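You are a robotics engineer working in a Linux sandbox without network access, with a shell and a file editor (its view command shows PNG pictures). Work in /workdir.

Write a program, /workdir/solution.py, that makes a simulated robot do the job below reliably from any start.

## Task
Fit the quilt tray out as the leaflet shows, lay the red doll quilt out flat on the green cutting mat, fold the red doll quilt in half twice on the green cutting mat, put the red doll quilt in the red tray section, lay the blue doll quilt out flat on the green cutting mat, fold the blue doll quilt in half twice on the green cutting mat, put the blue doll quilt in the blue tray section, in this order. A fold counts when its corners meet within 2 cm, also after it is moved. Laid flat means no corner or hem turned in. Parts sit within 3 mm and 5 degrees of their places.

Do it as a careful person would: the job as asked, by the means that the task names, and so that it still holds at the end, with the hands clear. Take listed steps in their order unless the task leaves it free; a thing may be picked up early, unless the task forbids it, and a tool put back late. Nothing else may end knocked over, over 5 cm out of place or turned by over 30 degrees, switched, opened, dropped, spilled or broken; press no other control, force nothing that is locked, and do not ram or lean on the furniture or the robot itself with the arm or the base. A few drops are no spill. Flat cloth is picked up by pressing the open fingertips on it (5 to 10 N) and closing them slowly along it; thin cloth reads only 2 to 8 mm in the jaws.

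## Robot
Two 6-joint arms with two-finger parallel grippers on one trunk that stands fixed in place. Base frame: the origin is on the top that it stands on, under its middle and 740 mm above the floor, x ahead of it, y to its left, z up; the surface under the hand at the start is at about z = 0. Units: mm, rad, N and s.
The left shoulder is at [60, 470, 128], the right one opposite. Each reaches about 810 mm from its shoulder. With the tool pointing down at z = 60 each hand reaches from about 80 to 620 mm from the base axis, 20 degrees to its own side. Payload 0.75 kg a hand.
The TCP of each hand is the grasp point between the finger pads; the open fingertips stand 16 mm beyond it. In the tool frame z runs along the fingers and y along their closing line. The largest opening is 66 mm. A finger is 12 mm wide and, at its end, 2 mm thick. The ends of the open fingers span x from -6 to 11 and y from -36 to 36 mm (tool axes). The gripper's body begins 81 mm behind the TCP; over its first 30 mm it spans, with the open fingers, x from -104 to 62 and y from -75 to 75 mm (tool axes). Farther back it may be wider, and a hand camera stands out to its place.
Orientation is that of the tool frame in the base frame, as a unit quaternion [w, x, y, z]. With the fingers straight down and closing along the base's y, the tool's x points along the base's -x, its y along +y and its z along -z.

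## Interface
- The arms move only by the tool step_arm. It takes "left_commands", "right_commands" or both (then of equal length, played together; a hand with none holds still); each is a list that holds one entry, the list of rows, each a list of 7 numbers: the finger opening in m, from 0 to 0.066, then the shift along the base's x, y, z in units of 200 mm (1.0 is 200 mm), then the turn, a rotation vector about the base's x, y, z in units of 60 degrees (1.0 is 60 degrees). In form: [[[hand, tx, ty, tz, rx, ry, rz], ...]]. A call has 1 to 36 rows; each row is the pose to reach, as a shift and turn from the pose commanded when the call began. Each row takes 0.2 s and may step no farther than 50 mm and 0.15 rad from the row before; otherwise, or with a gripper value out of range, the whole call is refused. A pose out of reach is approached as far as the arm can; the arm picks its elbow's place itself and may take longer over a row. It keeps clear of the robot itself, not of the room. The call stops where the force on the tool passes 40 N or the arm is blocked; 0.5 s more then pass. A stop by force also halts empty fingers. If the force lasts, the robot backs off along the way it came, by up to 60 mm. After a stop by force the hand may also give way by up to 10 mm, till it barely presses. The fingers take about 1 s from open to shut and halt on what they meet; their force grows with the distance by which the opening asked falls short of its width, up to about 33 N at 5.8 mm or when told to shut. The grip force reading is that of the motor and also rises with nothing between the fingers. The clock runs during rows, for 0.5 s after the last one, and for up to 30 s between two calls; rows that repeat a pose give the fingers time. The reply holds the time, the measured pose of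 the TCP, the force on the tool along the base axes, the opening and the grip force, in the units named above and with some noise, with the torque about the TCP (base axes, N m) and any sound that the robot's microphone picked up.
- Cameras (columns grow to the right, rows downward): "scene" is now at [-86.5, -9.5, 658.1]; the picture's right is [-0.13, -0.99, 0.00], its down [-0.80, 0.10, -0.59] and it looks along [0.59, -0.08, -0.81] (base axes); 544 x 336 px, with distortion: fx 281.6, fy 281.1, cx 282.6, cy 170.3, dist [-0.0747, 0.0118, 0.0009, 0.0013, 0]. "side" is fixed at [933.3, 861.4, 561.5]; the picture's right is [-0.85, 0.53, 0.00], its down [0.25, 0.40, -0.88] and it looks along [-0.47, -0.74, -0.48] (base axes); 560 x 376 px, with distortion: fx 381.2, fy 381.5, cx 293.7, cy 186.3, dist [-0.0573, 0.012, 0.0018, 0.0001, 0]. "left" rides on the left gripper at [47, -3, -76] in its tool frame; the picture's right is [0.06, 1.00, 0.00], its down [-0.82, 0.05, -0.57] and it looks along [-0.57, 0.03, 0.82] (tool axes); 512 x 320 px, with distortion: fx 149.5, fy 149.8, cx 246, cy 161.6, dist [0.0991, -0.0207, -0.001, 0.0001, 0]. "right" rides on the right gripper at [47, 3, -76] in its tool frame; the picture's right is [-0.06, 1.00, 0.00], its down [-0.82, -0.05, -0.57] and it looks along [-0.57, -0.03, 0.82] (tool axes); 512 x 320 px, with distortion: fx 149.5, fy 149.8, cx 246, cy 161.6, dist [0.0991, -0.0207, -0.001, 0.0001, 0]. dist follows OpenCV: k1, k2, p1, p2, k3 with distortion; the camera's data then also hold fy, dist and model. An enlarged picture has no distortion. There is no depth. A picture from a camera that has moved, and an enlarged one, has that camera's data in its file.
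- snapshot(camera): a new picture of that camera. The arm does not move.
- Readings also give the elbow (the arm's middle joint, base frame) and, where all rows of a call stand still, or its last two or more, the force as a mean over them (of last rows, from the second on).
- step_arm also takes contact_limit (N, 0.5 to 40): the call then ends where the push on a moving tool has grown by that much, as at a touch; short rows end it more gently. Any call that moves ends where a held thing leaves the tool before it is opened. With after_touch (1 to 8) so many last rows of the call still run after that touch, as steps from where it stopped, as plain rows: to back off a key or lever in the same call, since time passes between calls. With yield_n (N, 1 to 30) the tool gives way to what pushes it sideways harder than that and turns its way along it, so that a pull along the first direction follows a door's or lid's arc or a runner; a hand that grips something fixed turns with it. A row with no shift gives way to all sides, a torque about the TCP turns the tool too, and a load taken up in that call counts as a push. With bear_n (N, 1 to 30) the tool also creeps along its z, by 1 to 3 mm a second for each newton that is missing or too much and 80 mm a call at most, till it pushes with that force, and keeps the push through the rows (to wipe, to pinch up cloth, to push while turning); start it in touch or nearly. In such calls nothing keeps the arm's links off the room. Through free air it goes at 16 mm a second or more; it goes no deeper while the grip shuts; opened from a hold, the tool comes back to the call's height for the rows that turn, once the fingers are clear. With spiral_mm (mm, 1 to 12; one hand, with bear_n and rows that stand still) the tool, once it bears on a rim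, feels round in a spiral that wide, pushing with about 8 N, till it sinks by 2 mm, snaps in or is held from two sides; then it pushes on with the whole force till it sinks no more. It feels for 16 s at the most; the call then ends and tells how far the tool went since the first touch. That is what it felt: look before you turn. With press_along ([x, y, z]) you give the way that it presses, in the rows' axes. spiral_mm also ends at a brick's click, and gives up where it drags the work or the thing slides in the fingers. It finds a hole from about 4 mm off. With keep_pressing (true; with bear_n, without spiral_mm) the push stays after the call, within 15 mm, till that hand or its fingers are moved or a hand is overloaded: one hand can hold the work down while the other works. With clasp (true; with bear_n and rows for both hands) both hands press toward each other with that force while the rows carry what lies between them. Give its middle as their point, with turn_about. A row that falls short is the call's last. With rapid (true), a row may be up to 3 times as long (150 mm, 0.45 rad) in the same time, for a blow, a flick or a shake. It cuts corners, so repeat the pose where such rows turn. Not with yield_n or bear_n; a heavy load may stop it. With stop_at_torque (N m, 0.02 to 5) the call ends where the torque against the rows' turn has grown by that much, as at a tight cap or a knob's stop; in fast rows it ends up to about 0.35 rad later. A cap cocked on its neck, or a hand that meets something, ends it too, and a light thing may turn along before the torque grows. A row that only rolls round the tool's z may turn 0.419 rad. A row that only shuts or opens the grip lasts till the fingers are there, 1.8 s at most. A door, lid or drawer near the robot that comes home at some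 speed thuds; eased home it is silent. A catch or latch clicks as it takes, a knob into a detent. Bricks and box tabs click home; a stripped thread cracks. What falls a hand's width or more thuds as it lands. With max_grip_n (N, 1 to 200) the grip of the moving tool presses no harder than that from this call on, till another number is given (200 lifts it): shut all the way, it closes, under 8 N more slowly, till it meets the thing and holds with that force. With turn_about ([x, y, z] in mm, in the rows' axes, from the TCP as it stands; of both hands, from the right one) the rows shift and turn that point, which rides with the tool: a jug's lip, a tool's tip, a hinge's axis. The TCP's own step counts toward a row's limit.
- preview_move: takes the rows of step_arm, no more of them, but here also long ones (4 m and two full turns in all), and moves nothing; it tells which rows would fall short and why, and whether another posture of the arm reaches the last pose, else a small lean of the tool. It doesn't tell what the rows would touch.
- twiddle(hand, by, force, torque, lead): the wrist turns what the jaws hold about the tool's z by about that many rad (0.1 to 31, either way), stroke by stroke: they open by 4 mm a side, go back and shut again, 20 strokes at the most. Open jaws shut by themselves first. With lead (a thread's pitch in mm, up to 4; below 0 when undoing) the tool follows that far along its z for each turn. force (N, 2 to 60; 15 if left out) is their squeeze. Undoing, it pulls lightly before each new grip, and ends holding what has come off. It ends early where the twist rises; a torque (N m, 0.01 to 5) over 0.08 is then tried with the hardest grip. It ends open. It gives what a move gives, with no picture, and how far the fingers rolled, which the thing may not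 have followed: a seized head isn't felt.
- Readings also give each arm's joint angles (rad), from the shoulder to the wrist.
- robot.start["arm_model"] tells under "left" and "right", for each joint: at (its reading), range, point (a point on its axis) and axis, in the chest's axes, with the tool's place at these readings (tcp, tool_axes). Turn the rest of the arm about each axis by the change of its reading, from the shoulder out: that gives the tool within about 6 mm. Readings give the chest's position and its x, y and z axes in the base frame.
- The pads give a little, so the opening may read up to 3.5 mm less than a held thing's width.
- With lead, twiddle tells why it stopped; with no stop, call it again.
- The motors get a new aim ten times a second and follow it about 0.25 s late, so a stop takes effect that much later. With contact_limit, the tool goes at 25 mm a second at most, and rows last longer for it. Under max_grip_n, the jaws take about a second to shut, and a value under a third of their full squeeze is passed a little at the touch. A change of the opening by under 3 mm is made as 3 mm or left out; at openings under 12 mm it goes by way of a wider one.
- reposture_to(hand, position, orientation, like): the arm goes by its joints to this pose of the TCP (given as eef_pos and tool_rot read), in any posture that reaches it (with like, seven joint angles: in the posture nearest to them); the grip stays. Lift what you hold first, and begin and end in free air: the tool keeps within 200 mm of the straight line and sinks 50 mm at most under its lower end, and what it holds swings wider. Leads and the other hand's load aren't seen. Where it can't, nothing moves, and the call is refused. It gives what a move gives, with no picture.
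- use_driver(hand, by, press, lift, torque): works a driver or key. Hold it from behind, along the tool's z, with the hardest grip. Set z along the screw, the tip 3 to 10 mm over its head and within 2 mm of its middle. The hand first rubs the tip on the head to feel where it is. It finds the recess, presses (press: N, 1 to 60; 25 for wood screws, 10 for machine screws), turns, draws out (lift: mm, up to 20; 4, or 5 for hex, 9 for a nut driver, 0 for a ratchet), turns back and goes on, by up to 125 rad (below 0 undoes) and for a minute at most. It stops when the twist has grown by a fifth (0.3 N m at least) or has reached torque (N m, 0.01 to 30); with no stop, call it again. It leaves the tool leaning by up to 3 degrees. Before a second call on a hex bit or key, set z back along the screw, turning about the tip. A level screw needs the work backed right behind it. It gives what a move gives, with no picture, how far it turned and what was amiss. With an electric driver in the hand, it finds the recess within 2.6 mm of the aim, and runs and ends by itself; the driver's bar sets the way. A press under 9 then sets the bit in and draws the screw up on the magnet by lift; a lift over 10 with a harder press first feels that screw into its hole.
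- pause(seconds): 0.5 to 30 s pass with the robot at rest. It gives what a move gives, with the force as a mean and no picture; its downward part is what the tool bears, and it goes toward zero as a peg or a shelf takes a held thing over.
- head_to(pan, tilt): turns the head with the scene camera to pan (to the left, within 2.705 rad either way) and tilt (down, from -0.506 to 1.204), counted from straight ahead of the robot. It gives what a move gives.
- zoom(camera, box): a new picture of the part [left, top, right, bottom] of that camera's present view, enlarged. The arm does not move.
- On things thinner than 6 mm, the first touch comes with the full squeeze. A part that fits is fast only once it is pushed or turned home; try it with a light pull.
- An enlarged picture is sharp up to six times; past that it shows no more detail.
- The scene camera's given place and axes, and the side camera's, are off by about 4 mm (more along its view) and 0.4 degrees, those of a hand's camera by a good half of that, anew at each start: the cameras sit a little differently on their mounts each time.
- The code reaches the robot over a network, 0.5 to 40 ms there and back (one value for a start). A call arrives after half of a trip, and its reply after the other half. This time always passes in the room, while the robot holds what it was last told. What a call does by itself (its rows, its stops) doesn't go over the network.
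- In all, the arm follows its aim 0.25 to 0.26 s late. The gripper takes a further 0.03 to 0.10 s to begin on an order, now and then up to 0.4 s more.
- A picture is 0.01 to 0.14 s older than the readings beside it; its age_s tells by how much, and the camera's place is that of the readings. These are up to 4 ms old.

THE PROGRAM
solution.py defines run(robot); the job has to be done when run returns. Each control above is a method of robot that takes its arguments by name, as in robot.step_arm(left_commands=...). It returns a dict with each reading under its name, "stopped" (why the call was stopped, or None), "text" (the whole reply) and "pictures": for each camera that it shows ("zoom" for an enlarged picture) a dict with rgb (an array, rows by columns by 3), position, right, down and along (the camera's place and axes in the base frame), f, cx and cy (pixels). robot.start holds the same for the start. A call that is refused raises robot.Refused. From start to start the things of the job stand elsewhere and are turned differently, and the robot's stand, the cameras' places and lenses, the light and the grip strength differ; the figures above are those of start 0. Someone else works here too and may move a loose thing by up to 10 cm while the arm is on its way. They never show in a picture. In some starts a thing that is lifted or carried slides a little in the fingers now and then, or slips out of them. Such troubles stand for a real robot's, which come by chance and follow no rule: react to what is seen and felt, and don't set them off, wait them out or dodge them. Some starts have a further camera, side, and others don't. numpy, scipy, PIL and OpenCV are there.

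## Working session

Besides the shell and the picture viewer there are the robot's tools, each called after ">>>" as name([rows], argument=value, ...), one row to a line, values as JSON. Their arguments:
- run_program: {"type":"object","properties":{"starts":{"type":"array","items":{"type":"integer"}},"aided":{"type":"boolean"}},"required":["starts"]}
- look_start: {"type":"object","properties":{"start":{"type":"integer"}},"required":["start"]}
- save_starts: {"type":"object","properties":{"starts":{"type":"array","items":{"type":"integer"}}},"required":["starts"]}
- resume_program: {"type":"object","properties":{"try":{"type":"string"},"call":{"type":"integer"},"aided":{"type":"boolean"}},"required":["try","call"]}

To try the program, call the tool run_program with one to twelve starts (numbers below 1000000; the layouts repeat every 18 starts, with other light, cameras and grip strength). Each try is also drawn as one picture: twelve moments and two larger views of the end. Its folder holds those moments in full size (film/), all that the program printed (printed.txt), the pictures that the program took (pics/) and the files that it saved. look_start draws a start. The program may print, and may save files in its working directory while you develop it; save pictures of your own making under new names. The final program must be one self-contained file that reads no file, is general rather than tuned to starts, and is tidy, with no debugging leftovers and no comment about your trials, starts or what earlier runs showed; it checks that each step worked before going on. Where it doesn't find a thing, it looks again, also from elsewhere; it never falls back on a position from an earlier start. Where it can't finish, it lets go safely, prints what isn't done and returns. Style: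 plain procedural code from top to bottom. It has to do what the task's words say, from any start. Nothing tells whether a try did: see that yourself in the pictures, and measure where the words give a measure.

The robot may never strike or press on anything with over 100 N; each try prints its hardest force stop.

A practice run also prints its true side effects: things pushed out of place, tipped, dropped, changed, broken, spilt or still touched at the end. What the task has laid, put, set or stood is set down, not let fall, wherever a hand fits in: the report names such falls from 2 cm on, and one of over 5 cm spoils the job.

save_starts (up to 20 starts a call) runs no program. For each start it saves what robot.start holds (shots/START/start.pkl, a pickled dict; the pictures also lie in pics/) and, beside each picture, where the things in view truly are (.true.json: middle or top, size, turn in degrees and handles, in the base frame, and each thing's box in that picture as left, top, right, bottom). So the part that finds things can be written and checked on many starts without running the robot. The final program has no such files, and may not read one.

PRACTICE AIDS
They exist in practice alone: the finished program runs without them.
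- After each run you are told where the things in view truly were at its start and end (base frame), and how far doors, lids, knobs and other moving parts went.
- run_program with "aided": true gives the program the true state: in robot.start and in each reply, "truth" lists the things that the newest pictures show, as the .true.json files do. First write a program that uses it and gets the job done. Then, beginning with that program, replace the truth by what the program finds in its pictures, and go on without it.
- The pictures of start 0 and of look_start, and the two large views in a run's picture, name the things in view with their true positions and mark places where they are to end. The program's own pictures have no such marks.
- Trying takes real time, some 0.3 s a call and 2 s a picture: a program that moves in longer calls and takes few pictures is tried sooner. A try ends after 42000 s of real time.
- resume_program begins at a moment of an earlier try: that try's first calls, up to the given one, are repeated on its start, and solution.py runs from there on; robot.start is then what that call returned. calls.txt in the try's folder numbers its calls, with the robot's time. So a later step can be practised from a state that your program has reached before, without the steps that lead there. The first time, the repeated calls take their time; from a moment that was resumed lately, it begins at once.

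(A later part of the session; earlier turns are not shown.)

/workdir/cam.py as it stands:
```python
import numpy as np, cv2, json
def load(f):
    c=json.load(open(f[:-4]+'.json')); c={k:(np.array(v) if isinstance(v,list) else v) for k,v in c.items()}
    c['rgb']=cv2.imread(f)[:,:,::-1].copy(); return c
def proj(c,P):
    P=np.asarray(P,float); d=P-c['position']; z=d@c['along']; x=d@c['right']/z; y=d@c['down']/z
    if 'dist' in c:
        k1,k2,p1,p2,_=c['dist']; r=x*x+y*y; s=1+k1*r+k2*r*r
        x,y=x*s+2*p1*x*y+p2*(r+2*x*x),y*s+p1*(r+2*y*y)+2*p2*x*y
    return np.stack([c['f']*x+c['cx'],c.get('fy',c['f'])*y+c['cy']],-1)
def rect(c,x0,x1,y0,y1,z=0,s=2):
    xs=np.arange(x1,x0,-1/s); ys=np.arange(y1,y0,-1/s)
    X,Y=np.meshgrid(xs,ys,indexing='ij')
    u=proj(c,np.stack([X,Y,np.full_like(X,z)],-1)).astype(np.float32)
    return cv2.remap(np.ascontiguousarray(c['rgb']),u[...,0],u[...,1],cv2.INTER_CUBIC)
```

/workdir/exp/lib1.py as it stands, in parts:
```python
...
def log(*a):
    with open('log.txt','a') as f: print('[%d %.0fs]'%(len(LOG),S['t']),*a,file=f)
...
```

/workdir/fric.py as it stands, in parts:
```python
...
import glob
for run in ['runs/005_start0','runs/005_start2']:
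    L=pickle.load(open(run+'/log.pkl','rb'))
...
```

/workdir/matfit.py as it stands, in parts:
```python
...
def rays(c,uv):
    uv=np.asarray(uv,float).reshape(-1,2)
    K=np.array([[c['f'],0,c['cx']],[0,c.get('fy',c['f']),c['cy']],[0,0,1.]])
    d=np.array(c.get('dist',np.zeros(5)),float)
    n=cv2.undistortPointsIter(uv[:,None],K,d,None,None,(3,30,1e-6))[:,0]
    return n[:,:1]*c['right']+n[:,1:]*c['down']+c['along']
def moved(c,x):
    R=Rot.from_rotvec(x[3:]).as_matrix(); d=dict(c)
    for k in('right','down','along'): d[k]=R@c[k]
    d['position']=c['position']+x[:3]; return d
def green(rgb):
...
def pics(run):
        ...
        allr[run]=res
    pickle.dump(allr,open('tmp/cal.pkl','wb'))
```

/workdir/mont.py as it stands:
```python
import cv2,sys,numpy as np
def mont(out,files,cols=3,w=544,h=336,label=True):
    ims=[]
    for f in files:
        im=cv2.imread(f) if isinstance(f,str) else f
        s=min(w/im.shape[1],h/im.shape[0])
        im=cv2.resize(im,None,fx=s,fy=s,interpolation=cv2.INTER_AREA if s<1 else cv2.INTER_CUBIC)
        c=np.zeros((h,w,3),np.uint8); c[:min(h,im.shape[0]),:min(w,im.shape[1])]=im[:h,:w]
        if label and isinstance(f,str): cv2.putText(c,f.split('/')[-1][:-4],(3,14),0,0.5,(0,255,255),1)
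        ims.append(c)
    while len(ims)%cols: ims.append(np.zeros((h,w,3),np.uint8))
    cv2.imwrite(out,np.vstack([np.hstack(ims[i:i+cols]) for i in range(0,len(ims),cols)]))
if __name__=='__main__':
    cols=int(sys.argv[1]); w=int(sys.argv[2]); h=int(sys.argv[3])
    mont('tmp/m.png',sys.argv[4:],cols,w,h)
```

View /workdir/tmp/m.png

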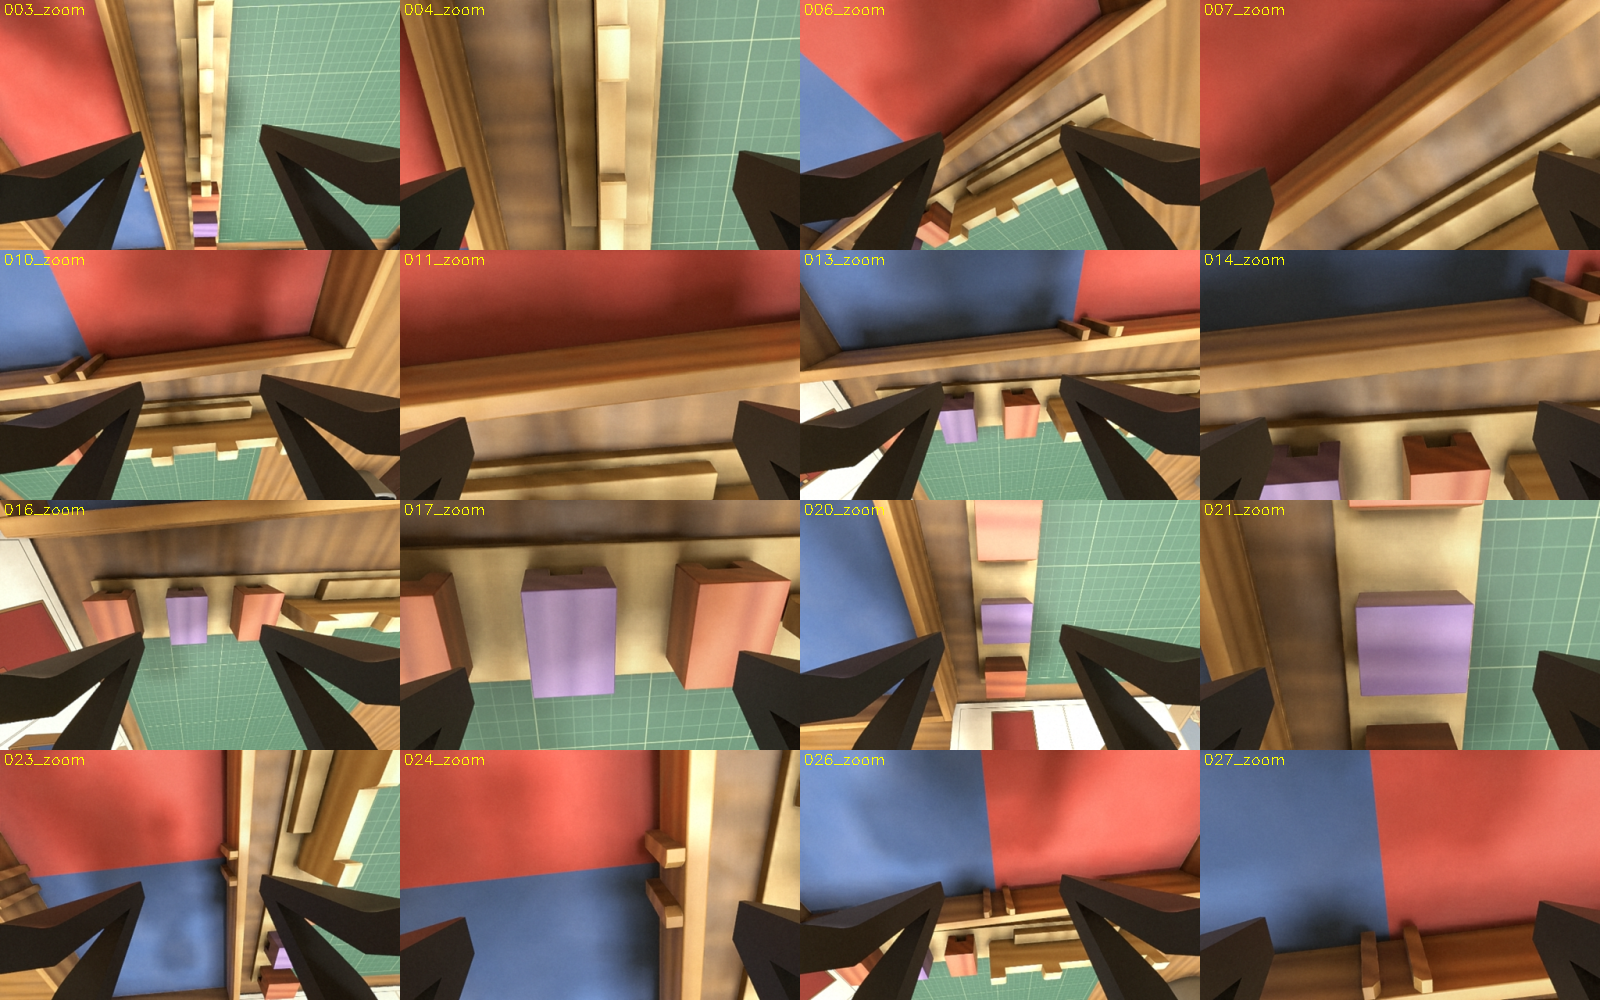

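View /workdir/tmp/p.png

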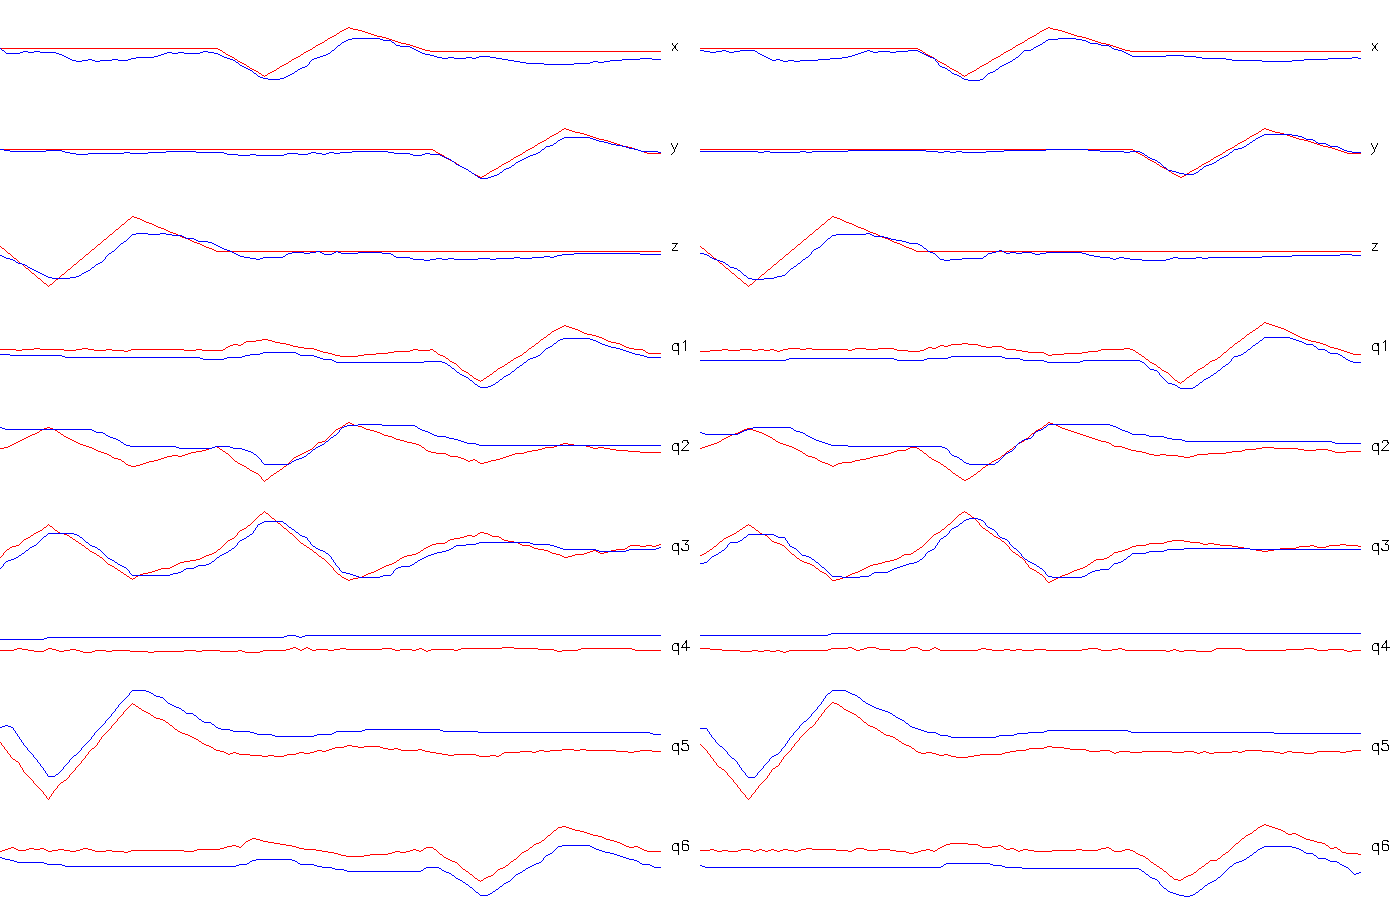

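```bash
cd /workdir; cat > fric3.py <<'E'
import pickle,glob,numpy as np
from scipy.spatial.transform import Rotation as Rot
np.set_printoptions(precision=2,suppress=True,linewidth=200)
SH={'left':np.array([60,470,128.]),'right':np.array([60,-470,128.])}
def unit(v): return v/np.linalg.norm(v)
def jac(h,p,R):
    s=SH[h]; w=p-200*R[:,2]; d=w-s; L=min(np.linalg.norm(d),600); side=unit(np.cross([0,0,1.],d))
    a=(L*L+305.9**2-300**2)/(2*L); e=s+unit(d)*a+np.cross(unit(d),side)*np.sqrt(305.9**2-a*a)
    fore=unit(w-e)
    axes=np.array([[0,0,1.],side,side,fore,unit(np.cross(fore,R[:,2])),R[:,2]]); pts=np.array([s,s,e,w,w,p])
    return np.vstack([np.cross(axes,p-pts).T,axes.T]),e,w
if __name__=='__main__':
  rows={j:[] for j in range(6)}
  runs=sorted(glob.glob('runs/005_*'))
  for ri,run in enumerate(runs):
    L=pickle.load(open(run+'/log.pkl','rb'))
    for hi,h in enumerate(SH):
        cur=L[0]['cmd'][h]; sl=np.zeros(6); n=0
        for e in L[:68]:
            if e['name']!='step_arm' or h+'_commands' not in e['kw']: continue
            p0,R0=cur; prev=cur
            for r in e['kw'][h+'_commands'][0]:
                p=p0+np.array(r[1:4])*200; R=Rot.from_rotvec(np.array(r[4:])*np.pi/3).as_matrix()@R0
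                J,el,w=jac(h,p,R); dq=np.linalg.solve(J,np.r_[p-prev[0],Rot.from_matrix(R@prev[1].T).as_rotvec()]); sl=np.clip(sl+dq/np.array([5,15,15,10,6,5])*1000,-1,1); prev=(p,R)
            cur=prev; st=e['r']; pm=np.array(st[h+'_eef_pos']); q=st[h+'_tool_rot']; Rm=Rot.from_quat(q[1:]+q[:1]).as_matrix()
            lag=np.linalg.solve(J,np.r_[p-pm,Rot.from_matrix(R@Rm.T).as_rotvec()])*1000
            rs=np.linalg.norm((w-SH[h])[:2])/500; re=np.linalg.norm((w-el)[:2])/300; rt=np.linalg.norm((p-w)[:2])/200
            if abs(lag).max()>80: continue
            for j in range(6):
                g=[rs,rs,re,rt,rt,rt][j]
                rows[j].append((lag[j],sl[j],g,abs(dq[j])/0.2,ri*2+hi))
  for j in range(6):
    A=np.array(rows[j]); y,s,g,v,k=A.T
    X=np.c_[g,s,s*g,s*np.minimum(v,.3),np.eye(int(k.max())+1)[k.astype(int)]]
    c=np.linalg.lstsq(X,y,rcond=None)[0]; print(j,'g,s,sg,sv',c[:4],'bias',c[4:].mean().round(1),c[4:].std().round(1),'res',(y-X@c).std().round(1),'raw',y.std().round(1), 'per-run delta',np.array([np.polyfit(s[k==i],y[k==i],1)[0] for i in range(24)]).round(0))
E
python3 fric3.py
```

```text
0 g,s,sg,sv [ 5.41 -1.63  3.85 -7.32] bias -6.9 3.7 res 5.1 raw 6.6 per-run delta [ 3.  0.  3.  1. -1.  2.  3.  1. -0.  1.  1.  2.  2.  1. -1. -0.  2.  2. -2. -0. -2. -0.  1.  2.]
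1 g,s,sg,sv [-18.97   3.87   7.53  11.69] bias 10.6 2.3 res 7.0 raw 13.2 per-run delta [11. 15. 11. 12. 10. 12. 11. 11.  9. 11.  8. 12.  7. 12.  9. 14.  7. 10.  6. 14. 10. 13. 11. 10.]
2 g,s,sg,sv [105.74  21.22  -5.69 -13.97] bias -111.8 5.9 res 12.9 raw 17.9 per-run delta [12. 15. 11. 10. 10. 10. 14. 11. 10.  8. 12. 10. 11.  9. 12. 14.  9.  8.  6. 18. 11. 13. 13.  9.]
3 g,s,sg,sv [ 12.33   8.24 -26.36 -11.11] bias 1.7 7.6 res 9.6 raw 13.3 per-run delta [-4.  4. -3.  4. -3.  4. -3.  3. -3.  4. -2.  2. -1.  4. -3.  3. -2.  5. -2.  4. -4.  4. -0.  5.]
4 g,s,sg,sv [ 1.78 -0.79  6.09 14.73] bias -1.2 7.5 res 11.9 raw 14.6 per-run delta [ 5.  9.  4.  2.  1.  4.  2.  4.  1.  3.  3.  5.  4.  4. -1.  5.  2.  4. -3.  8.  0.  3.  4.  4.]
5 g,s,sg,sv [ -2.51  -1.58 -13.66  16.64] bias -1.7 6.0 res 8.2 raw 10.3 per-run delta [-1. -1.  1. -0.  1. -2. -0.  2.  1. -0.  0. -3. -1.  0.  0. -0. -0.  1.  2.  0. -1. -2. -1. -1.]
```

```bash
cd /workdir; cat > dims.py <<'E'
from matfit import *
from fric3 import jac,SH
import sys
def G(h,p,R):
    J,e,w=jac(h,p,R); d=p-SH[h]
    return np.hstack([J*.03,np.block([[R*3,np.zeros((3,3))],[np.zeros((3,3)),R*.005]]),np.block([[np.eye(3)*3,np.cross(np.eye(3),d).T*.01],[np.zeros((3,3)),np.eye(3)*.01]])])
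def tool(st,h):
    q=st[h+'_tool_rot']; return np.array(st[h+'_eef_pos']),Rot.from_quat(q[1:]+q[:1]).as_matrix()
def calib(run,h):
    A=pickle.load(open('tmp/cal.pkl','rb'))[run]; X=[];Y=[]
    for r in A:
        if r['cam']!=h: continue
        p,R=tool(r['st'],h); x=r['x'];c=r['c']['position']; y=np.r_[c+x[:3]+Rot.from_rotvec(x[3:]).apply(p-c)-p,x[3:]]
        w=np.r_[1/(0.3+r['sd'][:3]),1/(0.001+r['sd'][3:])]; X.append(G(h,p,R)*w[:,None]);Y.append(y*w)
    X=np.vstack(X);Y=np.hstack(Y); return np.linalg.solve(X.T@X+np.eye(18),X.T@Y)
def fix(c,st,h,th):
    p,R=tool(st,h); y=G(h,p,R)@th; d=c['position']-p
    return moved(c,np.r_[y[:3]+Rot.from_rotvec(y[3:]).apply(d)-d,y[3:]])
def view(c,o,yaw,x0,x1,y0,y1,z,s):
    X,Y=np.meshgrid(np.arange(x1,x0,-1/s),np.arange(y1,y0,-1/s),indexing='ij'); a=np.radians(yaw)
    u=proj(c,np.stack([o[0]+X*np.cos(a)-Y*np.sin(a),o[1]+X*np.sin(a)+Y*np.cos(a),np.full_like(X,z)],-1)).astype(np.float32)
    im=cv2.remap(np.ascontiguousarray(c['rgb'][:,:,::-1]),u[...,0],u[...,1],cv2.INTER_CUBIC)
    for x in range(int(np.ceil(x0/10))*10,x1,10): cv2.line(im,(0,int((x1-x)*s)),(12,int((x1-x)*s)),(255,255,0)); cv2.putText(im,str(x),(14,int((x1-x)*s)+4),0,.35,(255,255,0))
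    for y in range(int(np.ceil(y0/10))*10,y1,10): cv2.line(im,(int((y1-y)*s),0),(int((y1-y)*s),12),(255,255,0)); cv2.putText(im,str(y),(int((y1-y)*s)-8,22),0,.35,(255,255,0))
    return im
if __name__=='__main__':
    th=calib('runs/005_start0','right'); C={}
    for f,cn,kind,st,e in pics('runs/006_start0'):
        if cn=='right': C[int(f.split('/')[-1][:3])]=fix(load(f),st,'right',th)
    a=view(C[24],(379,-368),3,-20,20,75,115,50,10); b=view(C[27],(379,-368),3,-20,20,75,115,50,10); b2=view(C[24],(379,-368),3,-20,20,75,115,6,10)
    d=view(C[17],(480,-195),0,-20,20,-40,0,8,10)
    e=view(C[3],(290,-195),0,-30,110,-20,20,64,10); e=cv2.rotate(e,cv2.ROTATE_90_CLOCKWISE)
    c=load('runs/005_start0/pics/006_zoom.png'); r=pickle.load(open('tmp/cal.pkl','rb'))['runs/005_start0'][0]
    f=view(moved(c,r['x']),(290,-195),0,-110,110,-20,20,64,7); f=cv2.rotate(f,cv2.ROTATE_90_CLOCKWISE)
    pad=lambda i:np.pad(i,((0,0),(0,1600-i.shape[1]),(0,0)))
    cv2.imwrite('tmp/m.png',np.vstack([np.hstack([a,b,b2,d]),pad(e),pad(f)]))
E
python3 dims.py
```

```text
(no output)
```

View /workdir/tmp/m.png

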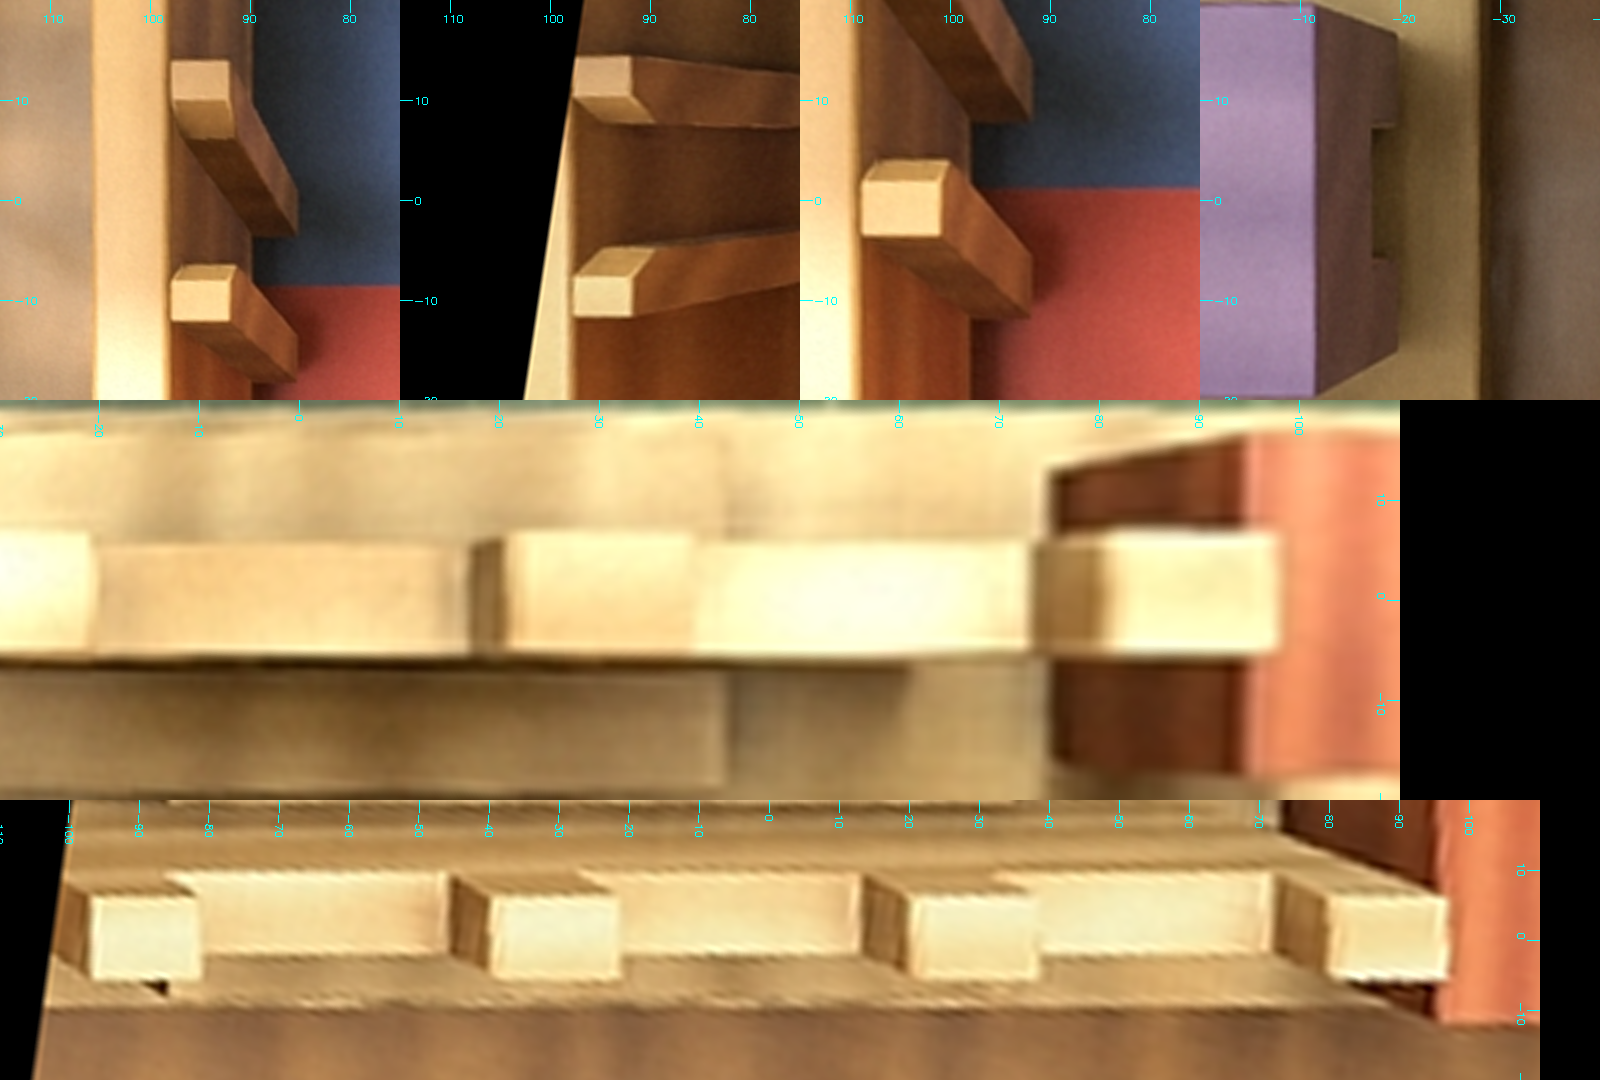

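```bash
cd /workdir
cat > tips.py <<'E'
from dims import *
res=[];ims=[]
for run in sorted(glob.glob('runs/005_*')):
    P=[p for p in pics(run) if p[2]=='zoom' and p[1]=='right']
    f,cn,kind,st,e=P[1]; c=load(f); p,R=tool(st,'right')
    g=cv2.GaussianBlur(c['rgb'].max(2),(0,0),1); m=g<70
    lab,n=ndi.label(m); out=[]
    for side,col in((0,0),(1,-1)):
        k=lab[-3,col]; cnt=max(cv2.findContours((lab==k).astype(np.uint8),cv2.RETR_EXTERNAL,cv2.CHAIN_APPROX_NONE)[0],key=len)[:,0].astype(float)
        sg=1 if side==0 else -1
        out.append([cnt[np.argmax(cnt@np.array(d))] for d in ((sg*.6,-.8),(sg,0.1))])
    out=np.array(out); D=rays(c,out.reshape(-1,2))@R; o=(c['position']-p)@R; gap=st['right_finger_gap']
    r=[]
    for a,b in((0,2),(1,3)):
        # equal tool z
        da=D[a]/D[a,2];db=D[b]/D[b,2]; t=gap/(db[1]-da[1]); r.append(np.r_[o+t*(da+db)/2,t*(da-db)[0]])
    res.append(np.r_[r[0],r[1]]); print(run,res[-1])
    im=c['rgb'][:,:,::-1].copy()
    for u in out.reshape(-1,2): cv2.circle(im,(int(u[0]),int(u[1])),3,(0,255,255))
    ims.append(im)
print(np.median(res,0),np.std(res,0))
from mont import mont
P=pics('runs/006_start0')
mont('tmp/m.png',ims[:4]+[P[-2][0],P[-1][0]],3,512,320)
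E
python3 tips.py
```

```text
runs/005_start0 [ 27.65   4.02  10.83 -29.18  -3.88   5.16   8.03  17.2 ]
runs/005_start12 [ 31.2    1.04  -0.42 -23.5   -3.3   -2.98  17.57   0.22]
runs/005_start14 [10.2   3.44 11.81 -4.33 -4.48  0.8  17.95 -0.87]
runs/005_start15 [ 9.29  1.75 18.98  3.72 -1.49  0.84 16.29  0.18]
runs/005_start19 [ 5.53  0.44 19.67  0.26 -4.08  0.21 19.75  0.08]
runs/005_start2 [ 5.83 -1.09 18.79 -0.41 -4.07 -0.95 18.67 -0.44]
runs/005_start22 [ 8.73  0.54 22.75  4.75 -1.7  -0.74 19.62 -0.17]
runs/005_start24 [ 25.78   3.27   9.23 -32.44  -4.98  -0.95  20.07  -0.74]
runs/005_start3 [10.61  3.48 17.01 -5.88 -3.9   2.04 21.46 -0.78]
runs/005_start31 [ 8.68  2.09 15.62 -0.35 -7.08  3.78 11.55 16.6 ]
runs/005_start7 [ 27.86   5.6    2.12 -22.68  -3.82   2.91   8.64  17.02]
runs/005_start9 [ 25.78   4.04   6.71 -32.99  -5.78  -0.31  17.57  -0.43]
[10.4   2.68 13.72 -5.1  -3.99  0.51 17.76 -0.04] [ 9.68  1.83  7.01 14.27  1.47  2.2   4.33  7.49]
```

View /workdir/tmp/m.png

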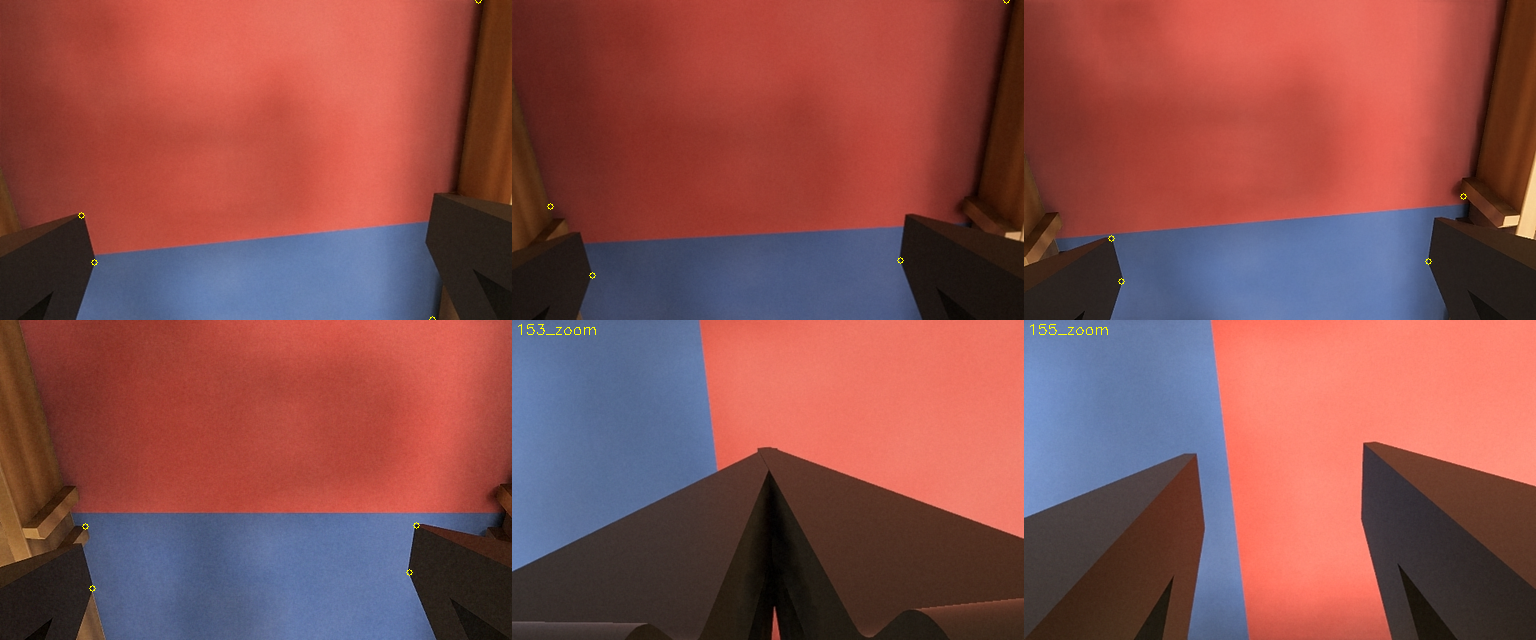

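```bash
cd /workdir; cat > cols.py <<'E'
from dims import *
A=pickle.load(open('tmp/cal.pkl','rb')); ims=[]
for run in A:
    P=pics(run); T={}
    for t in P[0][3]['truth']: T.setdefault(t['name'],t)
    x=A[run][0]['x']; c=moved(load(run+'/pics/006_zoom.png'),x); c4=moved(load(run+'/pics/004_zoom.png'),x)
    m=np.array(T['green cutting mat']['top']); 
    def col(c,p):
        u=proj(c,p).round().astype(int); return c['rgb'][u[1]-2:u[1]+3,u[0]-2:u[0]+3].reshape(-1,3).mean(0)
    d=np.array(T['tray divider']['centre']); a=np.radians(T['tray divider']['yaw']); ex=np.array([np.cos(a),np.sin(a),0])
    L={'mat':col(c4,m+[25,25,0]),'table':col(c4,m+[190,215,0]),'cedar':col(c,np.array(T['cedar block']['centre'])+[8,0,16]),'lav':col(c,np.array(T['lavender block']['centre'])+[0,0,16]),'div':col(c,d+ex*30+[0,0,28]),'red':col(c,np.array(T['red tray section']['top'])+[60,0,0]),'blue':col(c,T['blue tray section']['top']),'cream':col(c4,m+[-25,205,20])}
    print(run[9:],' '.join('%s %s'%(k,' '.join('%3d'%v for v in cv2.cvtColor(np.uint8([[v]]),cv2.COLOR_RGB2HSV_FULL)[0,0])) for k,v in L.items()))
    ims.append(run+'/pics/004_zoom.png')
from mont import mont
mont('tmp/m.png',ims,4,400,245)
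E
python3 cols.py
```

```text
start0 mat  89  63 142 table 155  78 147 cedar  15 152 242 lav 210  62 190 div  33  77 246 red   6 158 237 blue 156  98 174 cream  35  46 246
start12 mat  97  62 174 table 157  92 206 cedar  17 144 254 lav 204  73 228 div  43  63 254 red   4 159 254 blue 159 105 199 cream   0   0 254
start14 mat  92  61 179 table 154  83 191 cedar  19 137 254 lav 207  63 233 div  43  47 254 red   6 153 254 blue 157  99 204 cream  43   1 254
start15 mat  92  61 141 table 156  57 161 cedar  14 159 242 lav 208  65 187 div  31  84 251 red   5 165 225 blue 158  98 161 cream  35  45 251
start19 mat 103  80 156 table 150 100 165 cedar  18 130 231 lav 189  66 212 div  54  50 245 red   6 143 226 blue 153 116 191 cream  76  23 250
start2 mat 105  71 165 table 154  86 192 cedar  17 115 240 lav 194  72 233 div  61  30 253 red   5 137 237 blue 156 113 209 cream 117  15 254
start22 mat  94  70 161 table 151  76 174 cedar  16 149 254 lav 200  64 211 div  41  67 254 red   6 159 245 blue 155 106 186 cream  43  18 254
start24 mat  90  61 151 table 154  63 171 cedar  15 162 254 lav 211  61 191 div  33  91 254 red   5 167 233 blue 157  98 164 cream  43  27 254
start3 mat  85  67 148 table 148  64 152 cedar  17 148 229 lav 214  54 183 div  41  66 229 red   7 165 219 blue 153  92 158 cream  49  31 233
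start31 mat  90  55 161 table 155  79 171 cedar  15 140 254 lav 210  63 210 div  38  54 254 red   5 156 250 blue 157  96 186 cream  39  22 254
start7 mat  79  63 138 table 156  68 150 cedar  14 170 239 lav 221  67 176 div  27 107 251 red   5 175 216 blue 158  87 144 cream  34  44 252
start9 mat 109  78 137 table 154 103 168 cedar  14 147 228 lav 190  80 197 div  30  77 244 red   3 151 205 blue 156 125 169 cream  34  31 248
```

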